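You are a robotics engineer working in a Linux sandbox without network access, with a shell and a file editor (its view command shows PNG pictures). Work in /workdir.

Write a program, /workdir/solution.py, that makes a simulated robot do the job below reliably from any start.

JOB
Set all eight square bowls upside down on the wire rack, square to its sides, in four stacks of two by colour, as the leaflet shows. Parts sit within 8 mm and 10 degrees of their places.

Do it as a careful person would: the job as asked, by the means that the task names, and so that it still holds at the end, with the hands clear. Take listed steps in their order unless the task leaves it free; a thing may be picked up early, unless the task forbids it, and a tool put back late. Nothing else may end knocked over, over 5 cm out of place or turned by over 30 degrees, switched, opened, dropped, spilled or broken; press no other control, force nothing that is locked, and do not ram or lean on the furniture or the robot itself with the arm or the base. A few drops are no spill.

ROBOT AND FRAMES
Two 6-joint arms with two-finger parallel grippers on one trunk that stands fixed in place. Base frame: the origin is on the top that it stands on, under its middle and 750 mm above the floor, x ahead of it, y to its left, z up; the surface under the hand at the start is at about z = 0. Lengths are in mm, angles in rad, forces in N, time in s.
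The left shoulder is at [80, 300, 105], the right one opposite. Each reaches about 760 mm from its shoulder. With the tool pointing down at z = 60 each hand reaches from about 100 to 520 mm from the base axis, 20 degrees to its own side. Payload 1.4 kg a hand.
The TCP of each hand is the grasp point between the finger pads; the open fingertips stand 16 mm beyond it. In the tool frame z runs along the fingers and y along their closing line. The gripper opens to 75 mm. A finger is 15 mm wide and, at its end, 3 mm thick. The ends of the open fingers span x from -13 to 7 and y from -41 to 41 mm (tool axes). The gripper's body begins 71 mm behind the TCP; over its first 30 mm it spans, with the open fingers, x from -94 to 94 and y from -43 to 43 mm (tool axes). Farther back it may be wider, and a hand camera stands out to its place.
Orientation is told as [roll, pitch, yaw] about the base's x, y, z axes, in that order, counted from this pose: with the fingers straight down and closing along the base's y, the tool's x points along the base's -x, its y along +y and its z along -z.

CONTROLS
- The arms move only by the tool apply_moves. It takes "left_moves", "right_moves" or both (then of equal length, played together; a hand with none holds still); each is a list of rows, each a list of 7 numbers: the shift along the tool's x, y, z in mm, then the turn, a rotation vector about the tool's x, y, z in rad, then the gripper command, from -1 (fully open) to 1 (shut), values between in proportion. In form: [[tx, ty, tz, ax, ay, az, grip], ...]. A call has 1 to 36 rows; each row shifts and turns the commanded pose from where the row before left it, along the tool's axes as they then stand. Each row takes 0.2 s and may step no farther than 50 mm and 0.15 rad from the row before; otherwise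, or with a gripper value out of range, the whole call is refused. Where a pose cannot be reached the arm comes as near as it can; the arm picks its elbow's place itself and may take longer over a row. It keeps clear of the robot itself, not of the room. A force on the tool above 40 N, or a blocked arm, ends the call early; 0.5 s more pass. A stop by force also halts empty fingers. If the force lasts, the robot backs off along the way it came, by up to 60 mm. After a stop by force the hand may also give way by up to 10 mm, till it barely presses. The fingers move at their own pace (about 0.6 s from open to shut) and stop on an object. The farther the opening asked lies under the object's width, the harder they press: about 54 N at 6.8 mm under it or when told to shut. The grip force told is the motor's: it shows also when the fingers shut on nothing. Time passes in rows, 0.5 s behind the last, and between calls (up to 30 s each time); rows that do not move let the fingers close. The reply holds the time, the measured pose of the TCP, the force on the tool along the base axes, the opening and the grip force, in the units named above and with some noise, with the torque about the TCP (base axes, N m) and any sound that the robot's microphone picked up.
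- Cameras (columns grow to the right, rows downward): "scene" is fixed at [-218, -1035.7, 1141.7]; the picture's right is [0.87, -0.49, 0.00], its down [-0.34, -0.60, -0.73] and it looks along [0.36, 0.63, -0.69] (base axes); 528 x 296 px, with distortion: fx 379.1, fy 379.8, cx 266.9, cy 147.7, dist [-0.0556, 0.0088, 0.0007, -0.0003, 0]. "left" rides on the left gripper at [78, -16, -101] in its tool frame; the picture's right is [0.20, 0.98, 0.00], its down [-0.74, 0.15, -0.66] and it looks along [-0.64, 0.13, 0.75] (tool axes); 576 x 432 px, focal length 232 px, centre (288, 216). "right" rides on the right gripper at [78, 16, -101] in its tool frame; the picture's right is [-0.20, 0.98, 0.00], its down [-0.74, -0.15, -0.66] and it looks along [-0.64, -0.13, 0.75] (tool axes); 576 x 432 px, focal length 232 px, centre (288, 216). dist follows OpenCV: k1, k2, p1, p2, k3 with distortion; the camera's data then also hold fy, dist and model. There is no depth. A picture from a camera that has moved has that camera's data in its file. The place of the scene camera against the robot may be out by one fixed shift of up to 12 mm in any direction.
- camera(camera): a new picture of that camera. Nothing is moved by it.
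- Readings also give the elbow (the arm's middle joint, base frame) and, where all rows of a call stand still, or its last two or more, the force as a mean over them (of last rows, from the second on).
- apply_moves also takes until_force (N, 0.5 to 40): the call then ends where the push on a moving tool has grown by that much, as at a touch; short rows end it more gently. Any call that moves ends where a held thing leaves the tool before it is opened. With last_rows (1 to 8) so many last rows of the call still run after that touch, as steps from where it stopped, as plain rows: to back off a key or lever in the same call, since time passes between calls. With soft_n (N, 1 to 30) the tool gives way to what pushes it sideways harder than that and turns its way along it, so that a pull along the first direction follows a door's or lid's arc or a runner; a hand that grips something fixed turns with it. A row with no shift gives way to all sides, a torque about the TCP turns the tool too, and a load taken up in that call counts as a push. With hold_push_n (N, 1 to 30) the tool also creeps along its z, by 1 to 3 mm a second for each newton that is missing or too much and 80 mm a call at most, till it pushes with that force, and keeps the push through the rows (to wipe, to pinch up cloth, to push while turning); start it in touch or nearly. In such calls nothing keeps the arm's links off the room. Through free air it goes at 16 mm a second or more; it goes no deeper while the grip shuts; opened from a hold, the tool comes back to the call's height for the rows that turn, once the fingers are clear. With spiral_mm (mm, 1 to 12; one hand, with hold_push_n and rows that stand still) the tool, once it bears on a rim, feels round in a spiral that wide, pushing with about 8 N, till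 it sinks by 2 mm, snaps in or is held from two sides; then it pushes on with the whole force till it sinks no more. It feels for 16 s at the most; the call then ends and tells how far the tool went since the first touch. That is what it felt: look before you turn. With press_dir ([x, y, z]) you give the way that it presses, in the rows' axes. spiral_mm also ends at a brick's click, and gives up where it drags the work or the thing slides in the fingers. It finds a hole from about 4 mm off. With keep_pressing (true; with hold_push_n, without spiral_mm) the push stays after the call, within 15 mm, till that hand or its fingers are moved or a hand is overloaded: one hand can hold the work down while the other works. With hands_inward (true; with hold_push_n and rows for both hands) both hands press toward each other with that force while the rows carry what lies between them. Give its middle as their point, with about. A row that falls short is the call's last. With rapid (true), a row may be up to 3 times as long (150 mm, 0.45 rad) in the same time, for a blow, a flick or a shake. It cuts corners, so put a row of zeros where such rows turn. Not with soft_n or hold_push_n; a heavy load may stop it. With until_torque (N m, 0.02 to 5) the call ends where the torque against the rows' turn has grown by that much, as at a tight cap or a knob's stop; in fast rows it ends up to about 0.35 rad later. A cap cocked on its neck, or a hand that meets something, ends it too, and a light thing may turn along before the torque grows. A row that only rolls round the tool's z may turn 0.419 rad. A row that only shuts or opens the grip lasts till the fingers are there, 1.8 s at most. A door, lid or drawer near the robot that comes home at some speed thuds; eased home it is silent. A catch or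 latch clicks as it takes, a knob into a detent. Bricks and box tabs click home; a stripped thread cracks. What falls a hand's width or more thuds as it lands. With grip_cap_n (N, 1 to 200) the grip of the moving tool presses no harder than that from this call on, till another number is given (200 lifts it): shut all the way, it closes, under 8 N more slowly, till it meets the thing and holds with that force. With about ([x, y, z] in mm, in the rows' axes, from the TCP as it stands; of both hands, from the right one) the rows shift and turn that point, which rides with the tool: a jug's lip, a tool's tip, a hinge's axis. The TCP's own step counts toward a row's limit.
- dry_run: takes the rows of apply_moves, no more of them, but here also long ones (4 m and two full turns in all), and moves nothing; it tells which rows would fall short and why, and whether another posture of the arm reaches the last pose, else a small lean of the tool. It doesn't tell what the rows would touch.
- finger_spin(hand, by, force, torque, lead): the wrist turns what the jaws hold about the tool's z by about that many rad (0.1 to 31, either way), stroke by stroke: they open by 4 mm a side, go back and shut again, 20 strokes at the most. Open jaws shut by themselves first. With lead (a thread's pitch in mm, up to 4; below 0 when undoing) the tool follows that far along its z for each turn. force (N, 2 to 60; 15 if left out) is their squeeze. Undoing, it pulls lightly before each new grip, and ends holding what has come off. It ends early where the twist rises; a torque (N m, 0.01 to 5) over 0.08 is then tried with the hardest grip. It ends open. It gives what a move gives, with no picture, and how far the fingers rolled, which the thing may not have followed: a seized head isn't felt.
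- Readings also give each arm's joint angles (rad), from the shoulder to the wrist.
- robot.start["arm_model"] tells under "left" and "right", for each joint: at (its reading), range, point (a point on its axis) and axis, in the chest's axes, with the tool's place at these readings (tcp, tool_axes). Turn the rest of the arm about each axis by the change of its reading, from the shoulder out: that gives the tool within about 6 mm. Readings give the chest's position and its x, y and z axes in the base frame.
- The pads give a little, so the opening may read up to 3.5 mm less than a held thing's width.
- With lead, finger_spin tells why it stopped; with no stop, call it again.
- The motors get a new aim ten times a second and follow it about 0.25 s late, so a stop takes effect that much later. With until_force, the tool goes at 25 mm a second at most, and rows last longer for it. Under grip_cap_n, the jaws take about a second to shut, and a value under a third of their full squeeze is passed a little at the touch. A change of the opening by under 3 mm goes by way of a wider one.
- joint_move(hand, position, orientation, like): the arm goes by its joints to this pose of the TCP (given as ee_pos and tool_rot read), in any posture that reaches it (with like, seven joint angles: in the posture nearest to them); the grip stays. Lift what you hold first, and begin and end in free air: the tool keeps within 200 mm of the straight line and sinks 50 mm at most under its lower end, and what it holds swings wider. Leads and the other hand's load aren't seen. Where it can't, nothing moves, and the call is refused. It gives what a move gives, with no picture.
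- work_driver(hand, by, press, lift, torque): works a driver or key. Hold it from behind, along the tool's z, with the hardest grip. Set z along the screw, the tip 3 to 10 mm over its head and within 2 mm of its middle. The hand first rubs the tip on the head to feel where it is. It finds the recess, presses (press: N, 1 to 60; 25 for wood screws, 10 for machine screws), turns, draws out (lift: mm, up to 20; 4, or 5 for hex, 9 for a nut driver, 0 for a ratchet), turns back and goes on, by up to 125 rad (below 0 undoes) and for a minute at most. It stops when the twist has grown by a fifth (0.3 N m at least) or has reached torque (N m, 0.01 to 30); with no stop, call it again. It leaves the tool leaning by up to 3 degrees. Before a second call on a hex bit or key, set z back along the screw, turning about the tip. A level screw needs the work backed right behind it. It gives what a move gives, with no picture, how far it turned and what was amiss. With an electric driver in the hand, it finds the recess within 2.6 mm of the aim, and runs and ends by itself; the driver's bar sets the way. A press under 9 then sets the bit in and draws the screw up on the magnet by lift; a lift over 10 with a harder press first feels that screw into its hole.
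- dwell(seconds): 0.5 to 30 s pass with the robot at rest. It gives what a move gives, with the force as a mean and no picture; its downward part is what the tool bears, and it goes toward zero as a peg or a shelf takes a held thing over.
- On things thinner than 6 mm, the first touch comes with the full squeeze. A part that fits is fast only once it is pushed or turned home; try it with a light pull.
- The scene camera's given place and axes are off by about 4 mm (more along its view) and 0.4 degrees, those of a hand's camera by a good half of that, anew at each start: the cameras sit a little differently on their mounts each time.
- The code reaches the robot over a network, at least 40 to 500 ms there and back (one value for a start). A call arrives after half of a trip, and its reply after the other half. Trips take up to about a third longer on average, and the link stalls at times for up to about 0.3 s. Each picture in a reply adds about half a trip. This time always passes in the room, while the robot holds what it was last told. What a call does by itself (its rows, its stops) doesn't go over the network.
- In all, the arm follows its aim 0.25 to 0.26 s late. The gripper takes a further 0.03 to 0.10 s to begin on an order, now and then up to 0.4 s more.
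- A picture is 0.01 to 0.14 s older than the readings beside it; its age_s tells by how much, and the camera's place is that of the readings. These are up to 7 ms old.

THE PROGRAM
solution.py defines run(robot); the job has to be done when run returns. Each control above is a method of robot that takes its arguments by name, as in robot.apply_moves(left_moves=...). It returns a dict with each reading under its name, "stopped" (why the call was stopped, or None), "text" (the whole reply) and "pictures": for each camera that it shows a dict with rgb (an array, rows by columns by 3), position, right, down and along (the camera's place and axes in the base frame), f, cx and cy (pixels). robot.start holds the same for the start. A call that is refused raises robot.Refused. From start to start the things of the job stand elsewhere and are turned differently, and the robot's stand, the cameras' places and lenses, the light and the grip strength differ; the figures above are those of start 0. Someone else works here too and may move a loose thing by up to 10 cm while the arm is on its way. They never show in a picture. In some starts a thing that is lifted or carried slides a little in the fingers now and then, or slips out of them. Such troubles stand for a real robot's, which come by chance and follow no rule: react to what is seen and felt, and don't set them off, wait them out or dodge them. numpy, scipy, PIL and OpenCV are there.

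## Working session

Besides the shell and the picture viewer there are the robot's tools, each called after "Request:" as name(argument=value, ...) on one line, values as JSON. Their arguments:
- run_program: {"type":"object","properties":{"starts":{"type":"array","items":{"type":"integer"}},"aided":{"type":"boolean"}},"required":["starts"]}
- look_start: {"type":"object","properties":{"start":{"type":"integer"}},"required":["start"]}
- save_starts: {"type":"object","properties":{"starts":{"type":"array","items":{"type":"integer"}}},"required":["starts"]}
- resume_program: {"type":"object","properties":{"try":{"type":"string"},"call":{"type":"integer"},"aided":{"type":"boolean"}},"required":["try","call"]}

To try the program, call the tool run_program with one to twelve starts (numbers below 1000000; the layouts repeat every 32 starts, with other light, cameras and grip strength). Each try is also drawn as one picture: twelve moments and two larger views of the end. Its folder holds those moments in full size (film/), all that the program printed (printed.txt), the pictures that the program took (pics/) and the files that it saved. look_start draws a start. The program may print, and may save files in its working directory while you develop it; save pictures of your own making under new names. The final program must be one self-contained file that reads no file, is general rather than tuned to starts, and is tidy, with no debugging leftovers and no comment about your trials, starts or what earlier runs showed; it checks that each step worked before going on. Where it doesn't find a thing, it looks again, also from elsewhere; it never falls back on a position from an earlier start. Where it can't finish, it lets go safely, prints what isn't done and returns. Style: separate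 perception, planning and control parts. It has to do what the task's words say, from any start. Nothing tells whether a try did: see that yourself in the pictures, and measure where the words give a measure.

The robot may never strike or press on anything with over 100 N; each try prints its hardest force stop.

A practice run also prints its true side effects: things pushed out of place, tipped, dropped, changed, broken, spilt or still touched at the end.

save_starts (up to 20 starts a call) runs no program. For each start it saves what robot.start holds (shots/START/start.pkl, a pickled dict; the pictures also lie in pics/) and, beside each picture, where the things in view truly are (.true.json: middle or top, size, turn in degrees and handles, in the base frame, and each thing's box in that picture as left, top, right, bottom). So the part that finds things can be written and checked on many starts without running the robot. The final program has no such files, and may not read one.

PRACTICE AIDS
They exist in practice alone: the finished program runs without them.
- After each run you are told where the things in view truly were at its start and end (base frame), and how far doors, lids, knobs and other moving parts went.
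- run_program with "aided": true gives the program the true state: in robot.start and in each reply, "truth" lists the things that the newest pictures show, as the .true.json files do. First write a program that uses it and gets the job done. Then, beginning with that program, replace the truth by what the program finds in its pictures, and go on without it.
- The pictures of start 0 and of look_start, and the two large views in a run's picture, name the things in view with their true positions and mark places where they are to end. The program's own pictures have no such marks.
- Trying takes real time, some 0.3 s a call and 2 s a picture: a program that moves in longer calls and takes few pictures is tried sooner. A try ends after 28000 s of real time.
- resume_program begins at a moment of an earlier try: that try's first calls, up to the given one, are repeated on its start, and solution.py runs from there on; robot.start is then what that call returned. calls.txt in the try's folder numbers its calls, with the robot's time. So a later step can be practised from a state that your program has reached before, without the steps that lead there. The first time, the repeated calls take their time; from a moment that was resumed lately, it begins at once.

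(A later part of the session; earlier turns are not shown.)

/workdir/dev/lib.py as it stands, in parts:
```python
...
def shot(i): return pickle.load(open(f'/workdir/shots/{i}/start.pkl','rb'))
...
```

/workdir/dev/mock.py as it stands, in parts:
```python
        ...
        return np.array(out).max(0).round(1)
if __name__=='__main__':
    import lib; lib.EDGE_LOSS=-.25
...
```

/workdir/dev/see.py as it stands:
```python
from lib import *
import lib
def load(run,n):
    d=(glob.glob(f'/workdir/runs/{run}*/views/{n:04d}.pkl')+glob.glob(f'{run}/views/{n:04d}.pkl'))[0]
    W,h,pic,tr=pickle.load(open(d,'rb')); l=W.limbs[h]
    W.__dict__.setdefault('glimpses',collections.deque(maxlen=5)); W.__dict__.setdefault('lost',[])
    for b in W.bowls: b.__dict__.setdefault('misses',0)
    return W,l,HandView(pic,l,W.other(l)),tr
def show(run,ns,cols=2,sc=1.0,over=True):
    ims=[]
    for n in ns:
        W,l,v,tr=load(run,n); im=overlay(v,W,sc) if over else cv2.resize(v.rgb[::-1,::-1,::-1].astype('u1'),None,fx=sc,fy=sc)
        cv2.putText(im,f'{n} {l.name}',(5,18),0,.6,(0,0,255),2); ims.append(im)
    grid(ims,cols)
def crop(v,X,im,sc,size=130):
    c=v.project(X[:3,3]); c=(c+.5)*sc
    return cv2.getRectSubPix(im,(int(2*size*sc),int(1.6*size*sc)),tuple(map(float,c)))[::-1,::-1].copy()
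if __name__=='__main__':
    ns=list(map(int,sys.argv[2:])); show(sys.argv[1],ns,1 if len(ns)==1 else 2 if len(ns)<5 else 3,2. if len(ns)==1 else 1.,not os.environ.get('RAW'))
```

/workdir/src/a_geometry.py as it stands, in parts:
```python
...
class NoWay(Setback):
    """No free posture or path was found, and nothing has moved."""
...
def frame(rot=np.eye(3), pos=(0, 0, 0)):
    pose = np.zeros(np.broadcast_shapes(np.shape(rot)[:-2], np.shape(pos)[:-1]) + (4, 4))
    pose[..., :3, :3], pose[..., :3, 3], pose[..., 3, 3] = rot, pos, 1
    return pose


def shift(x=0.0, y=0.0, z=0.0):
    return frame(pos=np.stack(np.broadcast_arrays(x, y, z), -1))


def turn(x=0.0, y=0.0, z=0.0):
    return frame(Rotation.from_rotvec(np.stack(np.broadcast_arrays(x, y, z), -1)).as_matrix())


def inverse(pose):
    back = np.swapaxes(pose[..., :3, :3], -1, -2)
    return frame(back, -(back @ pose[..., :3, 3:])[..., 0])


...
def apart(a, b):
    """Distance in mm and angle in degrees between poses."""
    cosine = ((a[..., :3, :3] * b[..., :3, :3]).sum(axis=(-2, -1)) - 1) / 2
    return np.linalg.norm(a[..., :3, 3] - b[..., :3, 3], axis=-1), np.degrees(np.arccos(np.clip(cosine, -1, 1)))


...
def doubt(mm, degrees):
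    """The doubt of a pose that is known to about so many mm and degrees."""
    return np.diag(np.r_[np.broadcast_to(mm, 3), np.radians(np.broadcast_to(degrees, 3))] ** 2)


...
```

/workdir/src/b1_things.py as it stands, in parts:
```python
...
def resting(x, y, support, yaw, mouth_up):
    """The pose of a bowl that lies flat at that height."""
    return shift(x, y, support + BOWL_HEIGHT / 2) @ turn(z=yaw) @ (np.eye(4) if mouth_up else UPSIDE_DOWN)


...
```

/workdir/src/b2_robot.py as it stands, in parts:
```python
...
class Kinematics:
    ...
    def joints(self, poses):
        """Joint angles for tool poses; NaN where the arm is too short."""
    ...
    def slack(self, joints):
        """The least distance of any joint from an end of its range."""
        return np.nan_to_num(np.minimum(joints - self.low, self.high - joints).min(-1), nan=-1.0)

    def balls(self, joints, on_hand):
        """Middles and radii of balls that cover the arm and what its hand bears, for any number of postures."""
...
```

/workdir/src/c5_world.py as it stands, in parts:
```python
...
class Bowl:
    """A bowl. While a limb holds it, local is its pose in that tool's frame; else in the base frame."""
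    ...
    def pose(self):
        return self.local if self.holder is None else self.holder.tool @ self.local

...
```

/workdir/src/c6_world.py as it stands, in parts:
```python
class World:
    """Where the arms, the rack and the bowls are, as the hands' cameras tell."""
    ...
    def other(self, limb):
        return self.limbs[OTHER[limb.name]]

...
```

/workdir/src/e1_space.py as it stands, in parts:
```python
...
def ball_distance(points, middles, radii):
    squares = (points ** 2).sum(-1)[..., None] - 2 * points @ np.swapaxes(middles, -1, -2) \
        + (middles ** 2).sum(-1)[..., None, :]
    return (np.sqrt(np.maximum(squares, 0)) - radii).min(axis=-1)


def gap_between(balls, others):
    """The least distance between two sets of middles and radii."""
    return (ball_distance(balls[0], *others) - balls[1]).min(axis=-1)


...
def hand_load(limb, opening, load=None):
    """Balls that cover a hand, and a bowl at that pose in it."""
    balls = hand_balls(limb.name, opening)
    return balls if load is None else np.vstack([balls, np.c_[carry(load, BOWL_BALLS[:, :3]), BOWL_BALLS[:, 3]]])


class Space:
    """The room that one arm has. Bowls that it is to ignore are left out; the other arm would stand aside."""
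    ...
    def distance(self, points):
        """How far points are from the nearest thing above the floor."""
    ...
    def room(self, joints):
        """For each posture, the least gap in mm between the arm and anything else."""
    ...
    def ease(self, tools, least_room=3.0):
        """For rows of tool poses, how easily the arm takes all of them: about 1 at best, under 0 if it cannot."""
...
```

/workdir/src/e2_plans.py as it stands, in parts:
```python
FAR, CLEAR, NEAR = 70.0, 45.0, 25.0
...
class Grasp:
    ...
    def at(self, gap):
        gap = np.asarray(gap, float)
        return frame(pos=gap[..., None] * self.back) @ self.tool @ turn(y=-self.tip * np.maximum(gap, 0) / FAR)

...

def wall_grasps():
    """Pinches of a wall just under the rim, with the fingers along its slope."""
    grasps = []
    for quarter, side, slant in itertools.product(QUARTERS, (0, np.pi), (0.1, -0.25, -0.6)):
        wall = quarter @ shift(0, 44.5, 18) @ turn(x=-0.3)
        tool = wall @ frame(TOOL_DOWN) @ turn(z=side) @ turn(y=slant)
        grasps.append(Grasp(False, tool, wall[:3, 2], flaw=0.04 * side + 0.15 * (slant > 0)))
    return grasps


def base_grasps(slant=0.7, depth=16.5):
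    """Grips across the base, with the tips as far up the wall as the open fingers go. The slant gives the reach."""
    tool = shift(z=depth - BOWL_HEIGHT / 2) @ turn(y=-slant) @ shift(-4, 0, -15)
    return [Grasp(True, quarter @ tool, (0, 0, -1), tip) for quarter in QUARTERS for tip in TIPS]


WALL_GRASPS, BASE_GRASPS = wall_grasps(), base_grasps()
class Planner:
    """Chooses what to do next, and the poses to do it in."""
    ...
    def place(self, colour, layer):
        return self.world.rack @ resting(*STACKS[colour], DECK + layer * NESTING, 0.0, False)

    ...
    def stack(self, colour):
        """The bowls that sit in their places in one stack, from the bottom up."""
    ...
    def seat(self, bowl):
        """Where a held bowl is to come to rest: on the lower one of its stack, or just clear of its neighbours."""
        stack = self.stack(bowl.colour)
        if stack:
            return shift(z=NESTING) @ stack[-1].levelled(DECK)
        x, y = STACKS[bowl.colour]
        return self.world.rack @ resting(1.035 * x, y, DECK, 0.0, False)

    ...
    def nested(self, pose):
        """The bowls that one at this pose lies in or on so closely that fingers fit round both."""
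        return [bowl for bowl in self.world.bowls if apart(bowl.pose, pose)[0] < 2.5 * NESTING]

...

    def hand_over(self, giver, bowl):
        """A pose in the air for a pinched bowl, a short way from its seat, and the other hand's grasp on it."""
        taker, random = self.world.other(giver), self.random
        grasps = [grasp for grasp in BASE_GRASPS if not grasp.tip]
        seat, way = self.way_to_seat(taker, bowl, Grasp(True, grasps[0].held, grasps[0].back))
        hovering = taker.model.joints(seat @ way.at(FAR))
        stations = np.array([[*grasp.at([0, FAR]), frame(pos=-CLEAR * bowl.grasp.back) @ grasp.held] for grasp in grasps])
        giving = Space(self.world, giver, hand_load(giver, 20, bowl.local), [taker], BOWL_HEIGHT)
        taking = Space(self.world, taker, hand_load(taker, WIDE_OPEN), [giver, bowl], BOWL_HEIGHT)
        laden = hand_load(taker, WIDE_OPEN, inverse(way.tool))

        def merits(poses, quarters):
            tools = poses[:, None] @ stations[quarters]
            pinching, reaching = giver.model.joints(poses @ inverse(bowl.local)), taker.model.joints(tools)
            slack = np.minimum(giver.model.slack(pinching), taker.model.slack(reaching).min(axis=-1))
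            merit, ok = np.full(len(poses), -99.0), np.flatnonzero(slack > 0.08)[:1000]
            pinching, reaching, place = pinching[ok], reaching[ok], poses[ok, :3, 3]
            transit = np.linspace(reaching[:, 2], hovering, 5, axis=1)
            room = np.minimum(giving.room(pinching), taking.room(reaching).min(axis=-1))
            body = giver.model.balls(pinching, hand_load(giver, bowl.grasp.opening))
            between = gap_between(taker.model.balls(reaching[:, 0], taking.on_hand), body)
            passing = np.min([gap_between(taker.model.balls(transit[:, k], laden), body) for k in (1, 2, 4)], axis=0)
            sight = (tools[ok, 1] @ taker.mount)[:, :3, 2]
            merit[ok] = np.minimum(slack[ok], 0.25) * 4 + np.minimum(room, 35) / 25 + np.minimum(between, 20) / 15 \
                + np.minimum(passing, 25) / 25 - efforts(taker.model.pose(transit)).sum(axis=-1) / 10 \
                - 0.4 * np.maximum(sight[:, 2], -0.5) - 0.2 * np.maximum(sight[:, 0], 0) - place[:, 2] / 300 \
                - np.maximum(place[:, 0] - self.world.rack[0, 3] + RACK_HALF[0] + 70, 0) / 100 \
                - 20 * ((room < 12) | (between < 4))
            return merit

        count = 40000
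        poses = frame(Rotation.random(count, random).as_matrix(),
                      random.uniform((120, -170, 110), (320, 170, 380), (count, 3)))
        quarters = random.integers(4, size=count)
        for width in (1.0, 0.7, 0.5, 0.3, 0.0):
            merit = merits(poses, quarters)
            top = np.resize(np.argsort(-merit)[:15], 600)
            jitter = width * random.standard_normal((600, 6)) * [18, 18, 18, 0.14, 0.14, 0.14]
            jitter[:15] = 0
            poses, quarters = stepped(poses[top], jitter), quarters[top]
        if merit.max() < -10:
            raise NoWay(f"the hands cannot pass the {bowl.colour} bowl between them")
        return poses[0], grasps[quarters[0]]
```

```bash
cd /workdir; awk '$1>=255 && $1<=275' runs/021_start3/trace.txt | cut -c1-220; awk '$1>=434 && $1<=525' runs/021_start3/trace.txt | cut -c1-200 | grep -v " rack "
```

```text
255  515.6   grip left 0.0 3.7 50.2 [-2.9, -0.2, -0.3] 1.1s
257  517.4   trk left green True m 1.00 s 0.77 n1 est [152.1 269.7  81.6] tilt 4 err [-1.9  3.7  2.6] ttilt 4 ('inhand', [1.2, 0.3, 2.0, 0.8, -1.5, 3.8], 'w', 3.7)
257  517.4 == hand_over left green  
259  524.9   trk left green True m 1.00 s 0.78 n1 est [-221.4   31.6  256.7] tilt 92 err [-2.4  0.6  2.7] ttilt 93 ('inhand', [1.6, -0.7, 2.2, 0.3, -6.4, 2.8], 'w', 2.9)
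260  526.2   grip right 75.0 75.0 0.1 [-1.0, 0.1, -1.2] 1.3s
262  529.7   trk right green True m 0.99 s 0.62 n1 est [-221.5   29.5  258. ] tilt 95 err [-2.5 -1.5  5. ] ttilt 93 ('inhand', [-0.2, 0.8, -1.0, 0.8, -1.3, 4.4], 'w', 2.9)
262  529.7   trk right yellow True m 1.00 s 0.45 n1 est [-97.5 267.8  24.2] tilt 1 err [-4.5  3.8  2.2] ttilt 0 0.0
265  533.2   settle right 2 [2.5 0.7] [1.6 0.3]
266  533.2   trk right green True m 0.98 s 1.00 n1 est [-219.7   30.7  256.4] tilt 92 err [-0.7 -0.3  3.4] ttilt 93 ('inhand', [2.3, -1.5, 0.1, 0.7, -5.5, 3.4], 'w', 2.9)
268  535.8   grip right 67.0 73.8 48.1 [5.4, -4.6, 3.3] 1.1s
269  536.9 !! apply_moves stopped in row 1 (right hand): the held thing left the tool; the commanded pose is now the measured one ['stopped in row 1 (right hand): the held thing left the tool; the commanded pose is now t
269  536.9 PRINT the left arm was stopped: stopped in row 1 (right hand): the held thing left the tool; the commanded pose is now the measured one
269  536.9 == recover
269  536.9 PRINT the green bowl has left the fingers
270  538.0 !! apply_moves None ['heard: thud']
270  538.0   grip right 75.0 74.8 0.1 [0.2, 0.0, -0.1] 1.1s
271  539.6 == inspect
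273  542.3   rack right True 0.112 seen 0.67 [ 0.1  0.3  0.3 -0.2 -0.1  0.1] [382.97 -33.15   0.02]
273  542.3   trk right blue True m 0.98 s 1.00 n1 est [ 48.3 -56.9 171.4] tilt 180 err [0.3 0.1 0.4] ttilt 180 149.4
273  542.3   trk right pink True m 0.98 s 1.00 n1 est [ 48.4  61.7 171.5] tilt 180 err [-0.6  0.7  0.5] ttilt 180 149.4
273  542.3   trk right green True m 1.00 s 0.76 n1 est [-162.4 -290.9   22. ] tilt 0 err [ 0.6 -0.9 -0. ] ttilt 0 0.0
273  542.3   new right green m 0.98 s 0.75 est [-93.7 -70.7  23.1] tilt 180 err [-0.7 -0.7  1.1] ttilt 180 0.0
434  842.1   grip left 67.0 73.1 49.5 [1.8, 2.0, -0.9] 0.9s
435  843.2   grip right 36.0 35.5 0.1 [1.3, -1.6, 1.3] 1.1s
435  843.2 == stack left pink  
437  849.2   trk left pink True m 0.85 s 0.74 n1 est [ 51.4  59.  255. ] tilt 173 err [0.4 2.  0. ] ttilt 172 ('inhand', [2.0, -0.1, -0.8, -1.0, -0.3, -0.3], 'w', 73.0)
437  849.2   hover left True 0.121 seen 0.16 [-0.8  0.4 -1.4  0.  -0.1 -0.2] [383.11 -33.32   0.02]
440  853.1   settle left 2 [4.5 0.8] [1.2 0.3]
441  854.5   grip left 75.0 75.3 0.1 [1.6, -2.6, -1.1] 1.4s
442  856.3 == inspect
444  859.0   trk left yellow True m 1.00 s 1.00 n1 est [-49.6  60.6 174.5] tilt 180 err [-1.6  0.6  3.5] ttilt 180 149.4
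444  859.0   trk left green True m 0.99 s 0.66 n1 est [-48.9 -56.8 173.6] tilt 180 err [0.1 0.2 2.6] ttilt 180 149.4
444  859.0   trk left pink True m 0.91 s 0.74 n1 est [ 46.9  62.1 183.3] tilt 179 err [-1.1  1.1  2.3] ttilt 180 None
444  859.0   trk left blue True m 0.80 s 0.76 n11 est [ 48.2 -56.4 180.7] tilt 180 err [ 0.2  0.6 -0.3] ttilt 180 159.4
444  859.0   trk left yellow True m 0.93 s 1.00 n1 est [-97.9 266.6  24.1] tilt 1 err [-4.9  2.6  2.1] ttilt 0 0.0
448  875.8   trk right green True m 1.00 s 0.88 n1 est [-49.4 -56.4 172.9] tilt 180 err [-0.4  0.6  1.9] ttilt 180 149.4
448  875.8   trk right yellow True m 1.00 s 0.63 n1 est [-48.7  60.3 172.6] tilt 180 err [-0.7  0.3  1.6] ttilt 180 149.4
448  875.8   trk right blue True m 0.86 s 0.67 n1 est [ 48.8 -56.7 181.4] tilt 180 err [0.8 0.3 0.4] ttilt 180 159.4
448  875.8   trk right pink True m 0.93 s 0.75 n1 est [ 48.3  61.3 182.2] tilt 178 err [0.3 0.3 1.2] ttilt 180 None
448  875.8   trk right green True m 1.00 s 0.73 n1 est [-94.3 -69.7  23.5] tilt 180 err [-1.3  0.3  1.5] ttilt 180 0.0
448  875.8 == take green
450  880.1   grip right 75.0 74.6 0.1 [1.9, -0.3, 3.1] 1.0s
452  883.0   trk right green True m 0.99 s 0.61 n1 est [-49.7 -56.6 172.1] tilt 180 err [-0.7  0.4  1.1] ttilt 180 149.4
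454  885.8   settle right 1 [4.2 1.2] [1.3 0.3]
455  885.8   trk right green True m 0.98 s 1.00 n1 est [-48.2 -57.6 172. ] tilt 180 err [ 0.8 -0.6  1. ] ttilt 180 149.4
457  888.4   grip right 67.0 72.6 49.4 [0.0, 0.4, 0.9] 1.1s
458  889.2   grip right 75.0 74.6 0.1 [0.0, 2.7, 1.4] 0.8s
460  891.4   grip right 67.0 73.3 49.2 [-1.1, 2.5, 4.2] 1.1s
462  893.2   trk right green True m 0.93 s 0.91 n1 est [-51.2 -59.  233.4] tilt 176 err [-0.2 -0.   0.4] ttilt 177 ('inhand', [1.3, -0.6, -0.9, -1.5, -1.9, -0.1], 'w', 73.3)
462  893.2 == stack right green  
463  896.7 !! apply_moves stopped in row 9 (right hand): the held thing left the tool; the commanded pose is now the measured one ['heard: thud', 'stopped in row 9 (right hand): the held thing left th
463  896.7 PRINT the right arm was stopped: stopped in row 9 (right hand): the held thing left the tool; the commanded pose is now the measured one
463  896.7 == recover
463  896.7 PRINT the green bowl has left the fingers
465  898.5   grip right 75.0 74.8 0.1 [-0.8, 0.5, 0.1] 1.8s
465  898.5 == inspect
467  901.2   trk left yellow True m 0.95 s 1.00 n1 est [-49.4  61.5 173.7] tilt 180 err [-1.4  1.5  2.7] ttilt 180 149.4
467  901.2   trk left pink True m 1.00 s 0.78 n1 est [ 47.7  62.3 181.5] tilt 180 err [-0.3  1.3  0.5] ttilt 180 159.4
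467  901.2   trk left blue True m 0.80 s 1.00 n11 est [ 48.6 -56.  181.5] tilt 180 err [-0.4  1.   0.5] ttilt 180 159.4
467  901.2   trk left yellow True m 1.00 s 0.57 n1 est [-95.1 266.8  23. ] tilt 0 err [-2.1  2.8  1. ] ttilt 0 0.0
467  901.2   new left green m 0.86 s 0.59 est [-49.4 -33.9 172.1] tilt 180 err [-0.4  1.1  1.1] ttilt 180 149.4
469  904.8   trk right green True m 1.00 s 0.94 n1 est [-49.4 -34.8 173.1] tilt 180 err [-0.4  0.2  2.1] ttilt 180 149.4
469  904.8   trk right yellow True m 1.00 s 0.56 n1 est [-49.   60.5 173.1] tilt 180 err [-1.   0.5  2.1] ttilt 180 149.4
469  904.8   trk right blue True m 0.89 s 0.78 n1 est [ 49.7 -56.4 182.3] tilt 180 err [0.7 0.6 1.3] ttilt 180 159.4
469  904.8   trk right pink True m 0.89 s 0.74 n1 est [ 49.   61.8 181.8] tilt 180 err [1.  0.8 0.8] ttilt 180 159.4
469  904.8   trk right green True m 0.97 s 0.72 n1 est [-94.1 -69.7  23.2] tilt 180 err [-1.1  0.3  1.2] ttilt 180 0.0
469  904.8 == take green
472  911.1   trk right green True m 0.89 s 0.62 n1 est [-49.8 -34.8 172.5] tilt 180 err [-0.8  0.2  1.5] ttilt 180 149.4
474  913.9   settle right 1 [5.2 1. ] [2.  0.3]
475  913.9   trk right green True m 0.98 s 1.00 n1 est [-49.3 -34.1 172.5] tilt 180 err [-0.3  0.9  1.5] ttilt 180 149.4
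477  916.7   grip right 67.0 73.1 49.1 [2.7, 1.8, 2.0] 1.3s
479  918.6   trk right green True m 0.94 s 0.91 n1 est [-49.8 -36.9 241.4] tilt 179 err [0.2 0.1 0.4] ttilt 180 ('inhand', [-1.5, -0.3, -0.6, -0.2, -0.8, 0.4], 'w', 72.7)
479  918.6 == stack right green  
481  921.9   trk right green True m 0.92 s 0.92 n1 est [-49.6 -55.1 240.5] tilt 180 err [ 1.4 -0.1  0.5] ttilt 179 ('inhand', [-1.5, -0.2, -0.7, 0.4, -0.9, 0.9], 'w', 72.7)
481  921.9   hover right True 0.171 seen 0.27 [-0.  -1.2 -0.8 -0.3  0.2  0.1] [383.52 -33.59   0.02]
483  925.0   settle right 1 [3.  0.8] [2.2 0.5]
484  926.7   grip right 75.0 75.1 0.0 [-0.5, -0.5, -0.3] 1.7s
485  928.6 == inspect
487  931.5   trk left yellow True m 0.99 s 1.00 n1 est [-48.9  61.8 173. ] tilt 180 err [-0.9  1.8  2. ] ttilt 180 149.4
487  931.5   trk left pink True m 0.99 s 0.78 n1 est [ 47.8  62.6 180.7] tilt 180 err [-0.2  1.6 -0.3] ttilt 180 159.4
487  931.5   trk left green True m 1.00 s 0.57 n1 est [-49.  -54.2 171.5] tilt 179 err [1.  0.8 0.5] ttilt 180 None
487  931.5   trk left blue True m 0.99 s 0.73 n1 est [ 49.2 -56.  180.9] tilt 179 err [ 0.2  1.  -0.1] ttilt 180 159.4
487  931.5   trk left yellow True m 1.00 s 1.00 n1 est [-95.3 266.5  22.8] tilt 1 err [-2.3  2.5  0.8] ttilt 0 0.0
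487  931.5   trk left green True m 0.94 s 0.45 n1 est [-95.  -69.1  21.3] tilt 180 err [-2.   0.9 -0.7] ttilt 180 0.0
489  935.0   trk right green True m 1.00 s 0.98 n1 est [-49.3 -55.  172.6] tilt 179 err [0.7 0.  1.6] ttilt 180 None
489  935.0   trk right yellow True m 1.00 s 0.62 n1 est [-48.3  60.4 171.7] tilt 179 err [-0.3  0.4  0.7] ttilt 180 149.4
489  935.0   trk right blue True m 0.83 s 0.64 n17 est [ 50.  -56.7 181.7] tilt 180 err [1.  0.3 0.7] ttilt 180 159.4
489  935.0   trk right pink True m 0.96 s 0.75 n1 est [ 48.3  61.5 182.3] tilt 180 err [0.3 0.5 1.3] ttilt 180 159.4
489  935.0   trk right green True m 1.00 s 0.75 n1 est [-93.8 -70.1  23.5] tilt 180 err [-0.8 -0.1  1.5] ttilt 180 0.0
489  935.0 == take green
492  941.4   trk right green True m 0.99 s 0.61 n1 est [-49.8 -54.4 171.8] tilt 180 err [0.2 0.6 0.8] ttilt 180 149.4
494  944.2   settle right 1 [5.2 1.5] [1.6 0.3]
495  944.2   trk right green True m 0.97 s 1.00 n1 est [-50.1 -53.7 172.2] tilt 180 err [-0.1  1.3  1.2] ttilt 180 149.4
497  946.8   grip right 67.0 72.7 50.0 [2.3, 3.6, 4.5] 1.1s
499  948.6   trk right green True m 0.92 s 0.93 n1 est [-49.6 -55.9 237.6] tilt 179 err [ 0.4 -0.9  0.6] ttilt 179 ('inhand', [-0.6, -0.4, -1.6, -0.7, -1.1, 0.5], 'w', 72.7)
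499  948.6 == stack right green  
500  948.6   trk right green True m 0.93 s 0.93 n1 est [-49.5 -55.8 237.6] tilt 179 err [ 0.5 -0.8  0.6] ttilt 179 ('inhand', [-0.6, -0.4, -1.6, -0.6, -1.1, 0.6], 'w', 72.7)
500  948.6   hover right True 0.170 seen 0.27 [-0.  -1.4  0.2 -0.1  0.2  0.1] [383.4  -33.76   0.02]
502  951.9   settle right 1 [2.9 0.8] [0.7 0.4]
503  953.8   grip right 75.0 74.8 0.2 [-0.3, 0.1, -0.6] 1.9s
504  955.6 == inspect
506  958.3   trk left yellow True m 0.99 s 1.00 n1 est [-48.9  61.8 173.1] tilt 180 err [-0.9  1.8  2.1] ttilt 180 149.4
506  958.3   trk left pink True m 1.00 s 0.78 n1 est [ 47.8  62.8 181.2] tilt 180 err [-0.2  1.8  0.2] ttilt 180 159.4
506  958.3   trk left green True m 1.00 s 0.65 n1 est [-49.4 -55.1 172.1] tilt 179 err [0.6 0.9 1.1] ttilt 180 None
506  958.3   trk left blue True m 0.98 s 0.82 n1 est [ 49.5 -55.8 181.3] tilt 180 err [0.5 1.2 0.3] ttilt 180 159.4
506  958.3   trk left yellow True m 1.00 s 0.53 n1 est [-94.9 266.3  22.4] tilt 0 err [-1.9  2.3  0.4] ttilt 0 0.0
510  970.1   trk right green True m 0.95 s 0.83 n1 est [-49.3 -56.2 172.5] tilt 179 err [ 0.7 -0.2  1.5] ttilt 180 None
510  970.1   trk right blue True m 0.77 s 0.87 n17 est [ 50.2 -56.8 181.5] tilt 180 err [1.2 0.2 0.5] ttilt 180 159.4
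510  970.1   trk right yellow True m 1.00 s 0.80 n1 est [-48.6  60.3 172.1] tilt 180 err [-0.6  0.3  1.1] ttilt 180 149.4
510  970.1   trk right pink True m 0.99 s 0.69 n1 est [ 49.2  62.7 180. ] tilt 179 err [ 1.2  1.7 -1. ] ttilt 180 159.4
510  970.1   trk right green True m 0.88 s 0.42 n1 est [-94.  -72.3  22.2] tilt 180 err [-1.  -2.3  0.2] ttilt 180 0.0
510  970.1 == take green
513  979.0   trk right green True m 0.97 s 0.63 n1 est [-49.8 -55.5 171.6] tilt 180 err [0.2 0.5 0.6] ttilt 180 149.4
515  981.8   settle right 1 [2.9 1. ] [0.4 0.2]
516  981.8   trk right green True m 0.96 s 1.00 n1 est [-49.5 -55.6 172.1] tilt 180 err [0.5 0.4 1.1] ttilt 180 149.4
518  984.6   grip right 67.0 72.9 49.9 [2.9, 3.2, 3.5] 1.1s
520  986.5   trk right green True m 0.94 s 0.92 n1 est [-52.4 -59.2 237. ] tilt 180 err [ 0.6 -0.2 -0. ] ttilt 179 ('inhand', [-2.3, -0.2, -0.0, -0.4, -0.2, 0.0], 'w', 72.8)
520  986.5 == stack right green  
522  990.1   trk right green True m 0.93 s 0.92 n1 est [-52.1 -55.7 241.5] tilt 180 err [-0.1  1.3  0.5] ttilt 180 ('inhand', [-2.6, 0.0, 0.2, 0.3, 0.2, 0.3], 'w', 72.7)
522  990.1   hover right True 0.167 seen 0.26 [-0.5 -0.3  0.7 -0.3 -0.2  0.1] [383.15 -33.78   0.02]
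524  993.1   settle right 1 [4.1 0.4] [2.  0.2]
525  994.5   grip right 75.0 74.9 0.1 [1.0, 2.2, -0.8] 1.4s
```

```bash
cd /workdir
cd dev; cat > over.py <<'E'
from lib import *
def setup(rx,ry,k):
    W=World(shot(0)); W.rack=shift(rx,ry); P=Planner(W)
    for c,l in ORDER[:k]:
        b=Bowl(c,P.place(c,l),doubt(1,1),DECK+l*NESTING); b.placed=True; W.bowls.append(b)
    W.bowls.append(Bowl('blue',resting(470,400,0,0,True))); W.bowls.append(Bowl('blue',resting(430,-400,0,0,True)))
    return W,P
RIM=BOWL_SHAPE[-64::2]
def explore(rx,ry,k,slant,side,tslant,rng,N=6000,tw=1.0):
    W,P=setup(rx,ry,k); c,l=ORDER[k]; seat=P.place(c,l); taker=W.limbs['left' if STACKS[c][1]>0 else 'right']; giver=W.other(taker)
    g=base_grasps(tslant)[0]; taking=Space(W,taker,hand_load(taker,75),[giver]); giving=Space(W,giver,hand_load(giver,20),[taker])
    seats=seat@QUARTERS; e=Space(W,taker,hand_load(taker,75),[giver]+P.nested(seat)).ease(seats[:,None]@g.at([0,25]),0); seat=seats[e.argmax()]
    pin=np.array([q@shift(0,44.5,18)@turn(x=-.3)@frame(TOOL_DOWN)@turn(z=side)@turn(y=slant) for q in QUARTERS])
    def merit(x,q,v=False):
        B=shift(*x[:,:3].T)@shift(*seat[:3,3])@turn(*x[:,3:].T)@frame(seat[:3,:3])
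        jg=giver.model.joints(B@pin[q]); jt=taker.model.joints(B[:,None]@g.at([0,60]))
        sl=np.minimum(giver.model.slack(jg),taker.model.slack(jt).min(-1)); m=-200+50*np.minimum(sl,0)-np.linalg.norm(x[:,:3],axis=1)/100; ok=np.flatnonzero(sl>.06)
        if len(ok):
            rg=giving.room(jg[ok]); rt=taking.room(jt[ok]).min(-1)
            bt=gap_between(taker.model.balls(jt[ok,0],taking.on_hand),giver.model.balls(jg[ok],giving.on_hand))
            pts=RIM@np.swapaxes(B[ok,:3,:3],1,2)+B[ok,None,:3,3]; rb=giving.distance(pts).min(-1)
            tilt=np.degrees(np.arccos(B[ok,2,2])); d=np.linalg.norm(x[ok,:3],axis=1)
            m[ok]=-d/20-tw*(180-tilt)/10-np.maximum(12-rg,0)-np.maximum(12-rt,0)-np.maximum(5-bt,0)-np.maximum(10-rb,0)
            if v: return f'm {m[0]:.1f} off {x[0,:3].round()} tilt {tilt[0]:.0f} rot {x[0,3:].round(2)} room g{rg[0]:.0f} t{rt[0]:.0f} b{bt[0]:.0f} bowl {rb[0]:.0f} slack {giver.model.slack(jg[0]):.2f} {taker.model.slack(jt[0]).min():.2f} gz {(B@pin[q])[0,:3,2].round(2)} gx {(B@pin[q])[0,:3,0].round(2)}'
        return m if not v else 'none'
    x=rng.uniform((-80,-60,20,-1.5,-1.5,-.9),(30,60,200,1.5,1.5,.9),(N,6)); q=rng.integers(4,size=N)
    for w in (1,1,.7,.5,.4,.3,.2,.1,0):
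        m=merit(x,q); top=np.resize(np.argsort(-m)[:15],400); j=w*rng.standard_normal((400,6))*[15,15,15,.15,.15,.15]; j[:15]=0; x=x[top]+j; q=q[top]
    return m.max(),merit(x[:1],q[:1],True)
if __name__=='__main__':
    W,P=setup(383,12,0); l=W.limbs['left'].model; print(l.low,l.high,l.upper,l.fore,l.neck,l.tip[:3,3],l.base)
    rng=np.random.default_rng(0)
    for k in (0,3,5,6):
        print(ORDER[k])
        for slant in (-.9,-.6,-.25,.3,.6):
            r=max((explore(383,12,k,slant,side,ts,rng)+(side,ts) for side in (0,np.pi) for ts in (.7,1.)),key=lambda r:r[0]); print(' ',slant,round(r[2]),r[3],r[1])
E
python over.py
```

```text
[-3.019 -1.536  0.15  -1.296 -1.536 -2.059] [2.583 2.06  2.814 1.776 1.536 2.059] 264.05940619489394 252.27782304435718 73.9358485530186 [ 44.083   0.    166.313] [ 60. 300. 105.]
('blue', 0)
  -0.9 3 0.7 m -7.3 off [ 8.  6. 44.] tilt 130 rot [ 0.92  0.06 -1.08] room g13 t40 b14 bowl 11 slack 0.07 0.11 gz [ 0.03 -1.   -0.09] gx [-0.78 -0.08  0.62]
  -0.6 3 1.0 m -7.9 off [-5.  1. 43.] tilt 123 rot [ 0.37  0.95 -0.63] room g12 t16 b11 bowl 11 slack 0.08 0.39 gz [ 0.97 -0.08  0.23] gx [-0.11 -0.98  0.13]
  -0.25 0 1.0 m -7.7 off [-1.  3. 42.] tilt 124 rot [ 0.21  0.97 -0.51] room g13 t16 b9 bowl 10 slack 0.13 0.25 gz [ 0.69 -0.67  0.29] gx [0.69 0.72 0.02]
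  0.3 3 1.0 m -7.4 off [-29.  -4.  47.] tilt 134 rot [-0.03  0.86 -1.23] room g15 t47 b36 bowl 15 slack 0.07 0.26 gz [ 0.78 -0.52  0.34] gx [-0.17 -0.7  -0.69]
  0.6 3 1.0 m -6.2 off [-34.  -4.  44.] tilt 145 rot [-0.05  0.63 -1.  ] room g12 t48 b30 bowl 17 slack 0.09 0.34 gz [ 0.81 -0.5   0.31] gx [-0.09 -0.62 -0.78]
('yellow', 0)
  -0.9 0 0.7 m -6.5 off [-6. -6. 42.] tilt 136 rot [-0.62  0.46 -0.43] room g13 t38 b14 bowl 11 slack 0.08 0.12 gz [1.   0.01 0.09] gx [-0.06  0.82  0.56]
  -0.6 3 1.0 m -6.8 off [-3. -4. 41.] tilt 132 rot [-0.84  0.27 -1.13] room g13 t18 b11 bowl 10 slack 0.06 0.19 gz [0.38 0.89 0.24] gx [ 0.79 -0.45  0.42]
  -0.25 3 0.7 m -7.6 off [-2. -9. 43.] tilt 126 rot [-0.95  0.22 -0.92] room g13 t16 b9 bowl 10 slack 0.06 0.26 gz [0.51 0.82 0.27] gx [ 0.77 -0.57  0.29]
  0.3 0 0.7 m -6.8 off [-0.  0. 43.] tilt 133 rot [-0.65  0.5  -0.02] room g19 t40 b39 bowl 10 slack 0.08 0.15 gz [0.62 0.71 0.33] gx [-0.33  0.62 -0.71]
  0.6 0 0.7 m -5.3 off [-5.  3. 37.] tilt 145 rot [-0.51  0.33 -0.34] room g17 t38 b32 bowl 10 slack 0.06 0.24 gz [0.65 0.69 0.3 ] gx [-0.17  0.52 -0.84]
('pink', 1)
  -0.9 0 1.0 m -8.9 off [-39.  -0.  69.] tilt 131 rot [-0.49 -0.71 -0.1 ] room g12 t13 b13 bowl 10 slack 0.11 0.16 gz [-0.3   0.95 -0.04] gx [-0.78 -0.22  0.58]
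  -0.6 3 1.0 m -9.0 off [-30.   2.  79.] tilt 132 rot [-0.42  0.73  0.32] room g12 t41 b11 bowl 16 slack 0.07 0.13 gz [0.39 0.9  0.21] gx [ 0.77 -0.44  0.46]
  -0.25 3 1.0 m -9.1 off [-37.  -6.  78.] tilt 132 rot [-0.35  0.76  0.33] room g12 t39 b9 bowl 16 slack 0.07 0.20 gz [0.66 0.65 0.37] gx [ 0.59 -0.75  0.28]
  0.3 0 1.0 m -8.7 off [-13.  12.  74.] tilt 131 rot [-0.47  0.73  0.29] room g14 t36 b9 bowl 11 slack 0.35 0.07 gz [0.6  0.74 0.31] gx [-0.62  0.67 -0.42]
  0.6 0 1.0 m -7.3 off [-33.   4.  83.] tilt 151 rot [0.03 0.54 1.34] room g12 t62 b30 bowl 28 slack 0.13 0.10 gz [0.6  0.69 0.41] gx [-0.26  0.65 -0.71]
('green', 1)
  -0.9 3 1.0 m -7.2 off [ 7.  3. 71.] tilt 144 rot [0.46 0.44 0.38] room g18 t43 b8 bowl 12 slack 0.06 0.34 gz [ 0.99 -0.    0.14] gx [-0.1  -0.72  0.69]
  -0.6 0 1.0 m -7.9 off [-0. -5. 71.] tilt 137 rot [0.76 0.2  1.05] room g17 t36 b11 bowl 11 slack 0.07 0.36 gz [ 0.27 -0.91  0.31] gx [0.8  0.39 0.45]
  -0.25 0 1.0 m -8.5 off [-3.  0. 72.] tilt 131 rot [0.84 0.29 0.89] room g24 t32 b9 bowl 11 slack 0.06 0.44 gz [ 0.52 -0.77  0.37] gx [0.76 0.61 0.2 ]
  0.3 3 1.0 m -7.6 off [ 17. -24.  59.] tilt 137 rot [ 0.52  0.56 -0.05] room g14 t42 b36 bowl 10 slack 0.08 0.15 gz [ 0.64 -0.67  0.38] gx [-0.39 -0.71 -0.59]
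  0.6 3 0.7 m -6.1 off [  8. -11.  60.] tilt 150 rot [0.45 0.26 0.18] room g12 t38 b32 bowl 11 slack 0.06 0.13 gz [ 0.53 -0.76  0.38] gx [-0.22 -0.55 -0.81]
```

```bash
cd /workdir; mkdir -p old/src_v3; cp src/*.py old/src_v3/; python - <<'E'
p='src/e2_plans.py'; s=open(p).read()
i=s.index("    def hand_over(self, giver, bowl):")
s=s[:i]+'''    def hand_over(self, giver, bowl):
        """Where a pinched bowl changes hands: just above its seat, as low and flat as the arms allow.

        Gives that pose, the seat and the other hand's grasp.
        """
        taker, random = self.world.other(giver), self.random
        grasps = [grasp for grasp in BASE_GRASPS if not grasp.tip]
        held, reaching = np.array([grasp.held for grasp in grasps]), np.array([grasp.at([0, FAR]) for grasp in grasps])
        seats = self.seat(bowl) @ QUARTERS
        giving = Space(self.world, giver, hand_load(giver, bowl.grasp.opening), [taker])
        taking = Space(self.world, taker, hand_load(taker, WIDE_OPEN), [giver, bowl, *self.nested(seats[0])])
        choices = np.argwhere(taking.ease(seats[:, None, None] @ np.array([g.at([0, NEAR]) for g in grasps]), 0.0) > -1)
        if not len(choices):
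            raise NoWay(f"the {taker.name} hand cannot reach the {bowl.colour} stack")

        def turning(steps, chosen, shares):
            """The bowl's poses on its way to just above the seat, which it reaches at a share of 0."""
            steps, ends = shares[:, None] * steps[:, None], seats[chosen[:, 0], None] @ shift(z=-NEAR)
            rots = Rotation.from_rotvec(steps[..., 3:].reshape(-1, 3)).as_matrix().reshape(len(steps), -1, 3, 3)
            return frame(rots @ ends[..., :3, :3], ends[..., :3, 3] + steps[..., :3])

        def costs(steps, chosen):
            poses = turning(steps, chosen, np.array([1.0, 0.7, 0.4, 0.0]))
            pinch = poses[:, 0] @ inverse(bowl.local)
            gives = giver.model.joints(np.stack([pinch, *withdrawal(pinch), shift(z=CLEAR) @ pinch], 1))
            takes = taker.model.joints(np.concatenate([poses[:, :1] @ reaching[chosen[:, 1]],
                                                       poses[:, 1:] @ held[chosen[:, 1], None]], 1))
            slack = np.minimum(giver.model.slack(gives).min(axis=1), taker.model.slack(takes).min(axis=1))
            cost, ok = 500 - 50 * slack, np.flatnonzero(slack > 0.05)[:600]
            poses, gives, takes, steps = poses[ok], gives[ok], takes[ok], steps[ok]
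            rims = BOWL_SHAPE[-64::4] @ np.swapaxes(poses[..., :3, :3], -1, -2) + poses[..., None, :3, 3]
            pinching, withdrawn = (giver.model.balls(gives[:, k], giving.on_hand) for k in (0, 2))
            rooms = [giving.room(gives).min(axis=1) - 17, taking.room(takes[:, :4]).min(axis=1) - 12,
                     (giving.distance(rims[:, :3]).min(axis=-1) - [16, 10, 7]).min(axis=1),
                     gap_between(taker.model.balls(takes[:, 0], taking.on_hand), pinching) - 5,
                     gap_between(taker.model.balls(takes[:, 4], taking.on_hand), withdrawn) - 15,
                     ball_distance(rims.reshape(len(ok), 64, 3), *withdrawn).min(axis=1) - 12,
                     100 * (slack[ok] - 0.13)]
            cost[ok] = np.linalg.norm(steps[:, :3], axis=1) / 15 + 1.5 * np.linalg.norm(steps[:, 3:], axis=1) \\
                + 4 * np.arccos(-poses[:, 0, 2, 2]) + 0.5 * np.maximum(-poses[:, 0, 0, 2], 0) \\
                + (np.minimum(rooms, 0) ** 2).sum(axis=0) / 8
            return cost

        steps = random.uniform((-60, -50, 0, -1.4, -1.4, -0.9), (30, 50, 170, 1.4, 1.4, 0.9), (12000, 6))
        chosen = random.choice(choices, len(steps))
        for width in (1.0, 1.0, 0.7, 0.5, 0.4, 0.3, 0.2, 0.1, 0.0):
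            cost = costs(steps, chosen)
            top = np.resize(np.argsort(cost)[:20], 300)
            jitter = width * random.standard_normal((300, 6)) * [15, 15, 15, 0.15, 0.15, 0.15]
            jitter[:20] = 0
            steps, chosen = steps[top] + jitter, chosen[top]
        if cost.min() > 25:
            raise NoWay(f"the hands cannot pass the {bowl.colour} bowl between them")
        self.last_cost = cost.min()
        return turning(steps[:1], chosen[:1], np.ones(1))[0, 0], seats[chosen[0, 0]], grasps[chosen[0, 1]]
'''
s=s.replace('''def wall_grasps():''','''def withdrawal(tool):
    """The poses by which opened fingers leave a wall that they pinched: straight back, then back and up."""
    return [tool @ shift(z=-40), shift(z=25) @ tool @ shift(z=-85)]


def wall_grasps():''')
open(p,'w').write(s)
E
cd dev; cat > over2.py <<'E'
from over import *
import lib
def one(rx,ry,k,g):
    W,P=setup(rx,ry,k); c,l=ORDER[k]; taker=W.limbs['left' if STACKS[c][1]>0 else 'right']; giver=W.other(taker)
    b=Bowl(c,inverse(g.held)); b.holder=giver; b.grasp=g; W.bowls.append(b); t=time.time()
    try: pose,seat,gr=P.hand_over(giver,b)
    except NoWay as e: return 'NOWAY'.ljust(24)
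    return f'{P.last_cost:4.1f} {np.degrees(np.arccos(pose[2,2])):3.0f}° z{pose[2,3]-seat[2,3]:3.0f} d{np.linalg.norm((pose-seat)[:2,3]):3.0f} a{apart(pose,seat)[1]:3.0f}'+(f' {time.time()-t:.1f}s' if os.environ.get('T') else '')
if __name__=='__main__':
  for rx,ry in eval(sys.argv[1]):
    print(rx,ry,'side0: .1 -.25 -.6 | sidepi')
    for k in range(8): print(ORDER[k][0][0],ORDER[k][1],' | '.join(one(rx,ry,k,g) for g in WALL_GRASPS[:6]),flush=True)
E
T=1 timeout 280 python over2.py "[(383,12)]" > /tmp/o1 & timeout 280 python over2.py "[(333,12)]" > /tmp/o2; wait; cat /tmp/o1 /tmp/o2
```

```text
383 12 side0: .1 -.25 -.6 | sidepi
b 0  8.0 119° z 49 d 10 a 68 1.1s |  8.4 112° z 48 d  4 a 73 0.9s | 13.0  95° z 96 d 14 a 85 0.7s |  8.2 114° z 50 d  6 a 70 1.0s |  8.2 112° z 48 d  7 a 68 1.0s |  7.7 121° z 50 d  3 a 61 1.1s
p 0  8.6 111° z 54 d  7 a 70 1.1s |  8.8 107° z 52 d  1 a 73 1.0s |  8.6 108° z 49 d  4 a 75 1.1s |  8.2 118° z 51 d  4 a 72 1.0s |  8.4 114° z 48 d  7 a 75 0.9s |  8.8 118° z 51 d 15 a 80 0.7s
g 0  7.6 119° z 48 d  3 a 63 1.1s |  7.6 121° z 48 d  1 a 66 1.0s |  7.1 128° z 48 d  6 a 62 0.8s |  7.5 122° z 51 d  3 a 61 1.0s |  7.6 120° z 48 d  5 a 65 1.1s |  7.4 122° z 48 d  1 a 61 1.1s
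y 0  7.4 124° z 51 d  2 a 57 1.1s |  8.4 119° z 55 d  4 a 69 1.1s |  7.9 123° z 51 d 15 a 62 1.2s |  8.0 118° z 49 d  6 a 68 1.2s |  7.8 123° z 50 d  4 a 75 1.0s |  7.8 130° z 51 d 18 a 75 0.9s
b 1  9.9 129° z 96 d 13 a 54 1.0s | 10.6 120° z 90 d 19 a 64 0.9s | 10.5 124° z 93 d 18 a 69 0.7s | 10.3 120° z 89 d 17 a 63 1.0s | 10.4 123° z 90 d 20 a 61 1.0s |  9.9 124° z 90 d 16 a 56 1.1s
p 1 10.2 122° z 88 d 20 a 64 1.0s | 10.2 121° z 90 d 14 a 60 1.1s | 10.2 127° z 99 d 10 a 53 1.3s |  9.9 123° z 88 d 15 a 58 1.2s | 10.4 119° z 89 d 19 a 65 1.1s | 10.5 127° z 98 d  5 a 67 0.9s
g 1  9.3 127° z 85 d 14 a 54 1.1s |  9.5 129° z 80 d 26 a 61 1.0s |  9.1 136° z 90 d  8 a 55 0.8s |  9.0 131° z 82 d 17 a 54 1.0s |  9.9 128° z 89 d 25 a 60 1.0s |  9.5 129° z 82 d 25 a 58 1.2s
y 1  9.5 130° z 88 d 11 a 59 1.3s | 10.1 125° z 83 d 24 a 69 1.3s |  9.5 131° z 89 d 18 a 55 1.2s |  9.6 127° z 89 d 17 a 54 1.1s |  9.5 129° z 85 d 17 a 63 1.1s |  9.9 136° z 95 d 19 a 67 0.9s
333 12 side0: .1 -.25 -.6 | sidepi
b 0  8.1 114° z 49 d  2 a 67 |  8.3 111° z 48 d  3 a 70 |  8.2 117° z 50 d  4 a 73 |  8.2 115° z 50 d  9 a 69 |  8.2 112° z 49 d  5 a 69 |  7.7 121° z 50 d  3 a 62
p 0  8.6 117° z 54 d 13 a 72 |  8.8 106° z 50 d  6 a 75 |  8.4 118° z 50 d 16 a 71 |  8.2 117° z 49 d  7 a 73 |  8.5 116° z 49 d 10 a 78 |  8.5 118° z 54 d 12 a 71
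g 0  7.9 117° z 50 d  4 a 65 |  8.0 119° z 50 d  8 a 69 |  7.5 124° z 49 d  3 a 62 |  7.8 121° z 52 d  8 a 66 |  7.8 118° z 48 d  6 a 64 |  7.4 120° z 49 d  5 a 60
y 0  7.9 120° z 53 d  3 a 60 |  8.9 108° z 53 d  6 a 73 |  8.8 107° z 50 d  2 a 78 |  8.1 117° z 48 d  9 a 69 |  8.0 121° z 49 d  3 a 76 |  8.1 123° z 50 d 20 a 65
b 1 10.1 128° z 97 d 11 a 55 | 10.7 118° z 88 d 26 a 64 | 10.4 123° z 89 d 20 a 68 | 10.1 125° z 90 d 14 a 62 | 10.2 122° z 92 d 11 a 58 | 10.1 123° z 92 d 13 a 58
p 1 10.1 125° z 89 d 15 a 66 | 10.2 120° z 87 d 22 a 60 | 10.1 123° z 91 d 15 a 57 |  9.9 123° z 89 d 13 a 57 | 10.3 119° z 87 d 21 a 63 | 10.3 125° z 92 d 13 a 67
g 1  9.4 126° z 84 d 14 a 55 |  9.5 128° z 77 d 29 a 63 |  9.3 133° z 88 d 11 a 57 |  9.2 129° z 77 d 29 a 56 |  9.8 123° z 87 d 14 a 58 |  9.7 127° z 91 d 13 a 54
y 1  9.6 131° z 92 d 18 a 56 | 10.2 128° z 99 d 12 a 57 | 10.1 127° z100 d 13 a 53 |  9.6 129° z 91 d  7 a 56 |  9.9 129° z 87 d 31 a 58 |  9.9 135° z 92 d 29 a 63
```

```bash
cd /workdir; sed -n '180,187p;444,449p' runs/021_start3/calls.txt; python - <<'E'
import json,numpy as np
np.set_printoptions(precision=2,suppress=True,linewidth=200)
M=[json.loads(l) for l in open('runs/021_start3/moves.jsonl')]
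for m in M:
    if 178<=m['n']<=187 or 444<=m['n']<=448: print(m['n'],m['hand'],m['rows'],np.array(m['q0']),np.array(m['cmd'][-1]),np.array(m['q'])-m['cmd'][-1])
import glob
for d in sorted(glob.glob('runs/021*')):
    M=[json.loads(l) for l in open(d+'/moves.jsonl')]; r=np.array([m['rows'] for m in M]); e=np.array([np.array(m['q'])-m['cmd'][-1] for m in M]); print(d,len(r),np.percentile(r[r>3],[10,50,90,100]),np.percentile(abs(e),[50,99],axis=0)*1000)
E
grep -c . runs/021_start1/trace.txt; awk '$1>=263 && $1<=560' runs/021_start1/trace.txt | grep -v "True\|settle" | cut -c1-170 | head -50
```

```text
180 382.7 s apply_moves
181 382.9 s camera
182 387.2 s apply_moves
183 387.4 s camera
184 392.5 s apply_moves
185 393.4 s joint_move
186 397.1 s apply_moves
187 400.2 s apply_moves
444 859.2 s camera
445 865.5 s apply_moves
446 865.7 s camera
447 875.8 s apply_moves
448 876.0 s camera
449 879.1 s apply_moves
179 left 13 [ 1.3  -0.72  1.78  1.63 -0.03 -0.17] [ 0.01 -0.34  1.49  1.19  0.01  0.01] [ 0.   -0.    0.01  0.01  0.   -0.01]
180 right 9 [ 0.   -0.35  1.51  1.18 -0.01 -0.01] [-0.81 -0.46  1.64  1.64  0.06 -0.05] [ 0.01  0.02 -0.04 -0.01 -0.02  0.01]
182 right 17 [-0.8  -0.44  1.61  1.62  0.04 -0.04] [-1.2   0.01  1.7   1.01  0.73  1.77] [ 0.01 -0.01 -0.04  0.02 -0.01 -0.  ]
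186 right 15 [-0.76  0.78  0.25  1.65  0.33  1.21] [-0.   -0.35  1.54  1.18  0.   -0.01] [-0.    0.01 -0.01  0.01  0.01  0.01]
187 left 12 [ 0.01 -0.35  1.5   1.2   0.01  0.  ] [-0.31 -0.11  0.93  1.66 -0.27 -1.51] [ 0.    0.    0.   -0.    0.01  0.01]
445 right 24 [ 2.18 -1.03  2.55  0.3  -1.24 -1.67] [ 0.89 -0.15  1.11  1.62 -0.19 -1.39] [-0.01 -0.01  0.02  0.02  0.01 -0.  ]
447 right 23 [ 0.88 -0.16  1.12  1.64 -0.17 -1.39] [ 0.4  -0.34  1.33  1.49  0.22  1.43] [-0.01  0.01 -0.01  0.02  0.   -0.03]
runs/021_start1 743 [ 7. 13. 22. 39.] [[ 6.15  7.34  9.47 11.88  7.73  7.2 ]
 [25.78 23.42 36.8  40.41 23.92 28.7 ]]
runs/021_start3 392 [ 5. 11. 23. 45.] [[ 4.83  8.83 10.34 10.65  8.76  8.18]
 [28.71 30.36 51.05 51.41 32.79 32.19]]
runs/021_start4 213 [ 5.  10.  26.3 36. ] [[ 4.03  6.97  9.5  10.96  8.54  5.83]
 [20.42 25.17 25.56 35.16 26.93 18.04]]
runs/021_start5 253 [ 5.  10.  25.4 47. ] [[ 4.58  8.95  9.29 11.82  8.24  5.93]
 [19.66 25.67 29.42 35.37 18.5  19.31]]
771
263  542.7   grip right 67.0 73.3 58.0 [-1.3, -2.1, -0.4] 1.7s
264  544.1   grip left 36.0 36.6 0.1 [3.7, -0.8, 1.7] 1.4s
264  544.1 == stack right blue  
265  547.5 !! apply_moves stopped in row 12 (right hand): the held thing left the tool; the commanded pose is now the measured one ['heard: thud, thud, thud', 'stopped in
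265  547.5 PRINT the right arm was stopped: stopped in row 12 (right hand): the held thing left the tool; the commanded pose is now the measured one
265  547.5 == recover
265  547.5 PRINT the blue bowl has left the fingers
267  549.7   grip right 75.0 74.9 0.1 [-0.3, 0.2, 0.0] 2.2s
267  549.7 == inspect
271  557.6 == search
274  564.7   trk right blue False m 0.65 s 0.80 n17 est [ 48.9 -54.6 171.8] tilt 180 err [-1.1  1.4  0.8] ttilt 180 149.4
287  600.7   trk left pink False m 0.84 s 0.26 n8 est [-134.   425.9   21.3] tilt 0 err [-3.   2.9 -0.7] ttilt 0 0.0
299  629.9   new left pink m 1.00 s 0.63 est [-139.6  424.5   22.4] tilt 0 err [-8.6  1.5  0.4] ttilt 0 0.0
307  652.9   new left blue m 0.84 s 0.86 est [ 47.8 -52.3 172.7] tilt 180 err [-2.2  3.7  1.7] ttilt 180 149.4
340  729.0 == search
351  758.5   trk left blue False m 0.71 s 0.43 n11 est [ 49.9 -53.7 172.2] tilt 179 err [-0.1  2.3  1.2] ttilt 180 149.4
393  860.2   new left blue m 0.81 s 0.83 est [ 46.9 -50.9 173.5] tilt 180 err [-3.1  5.1  2.5] ttilt 180 149.4
412  905.9 == search
414  909.7   trk right blue False m 0.66 s 0.80 n17 est [ 46.9 -50.9 173.5] tilt 180 err [-3.1  5.1  2.5] ttilt 180 149.4
427  946.1   trk left pink False m 0.67 s 0.47 n8 est [-134.9  425.3   22.3] tilt 0 err [-3.9  2.3  0.3] ttilt 0 0.0
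438  976.9   new left pink m 0.99 s 1.00 est [-139.5  426.8   22. ] tilt 1 err [-8.5  3.8  0. ] ttilt 0 0.0
452 1019.4   new left blue m 0.77 s 1.00 est [ 66.6 -54.  163. ] tilt 127 err [16.6  2.  -8. ] ttilt 180 None
454 1023.2   trk left blue None m 0.79 s 0.86 n11 est [ 66.6 -54.  163. ] tilt 127 err [16.6  2.  -8. ] ttilt 180 None
484 1102.3 == search
487 1111.0   trk right blue None m 0.69 s 0.88 n17 est [ 66.6 -54.  163. ] tilt 127 err [16.6  2.  -8. ] ttilt 180 None
496 1132.9   trk left blue None m 0.78 s 0.63 n11 est [ 66.6 -54.  163. ] tilt 127 err [16.6  2.  -8. ] ttilt 180 None
```

```bash
cd /workdir/dev; python see.py 021_start1 274 351 414 452 287 427
```

```text
(no output)
```

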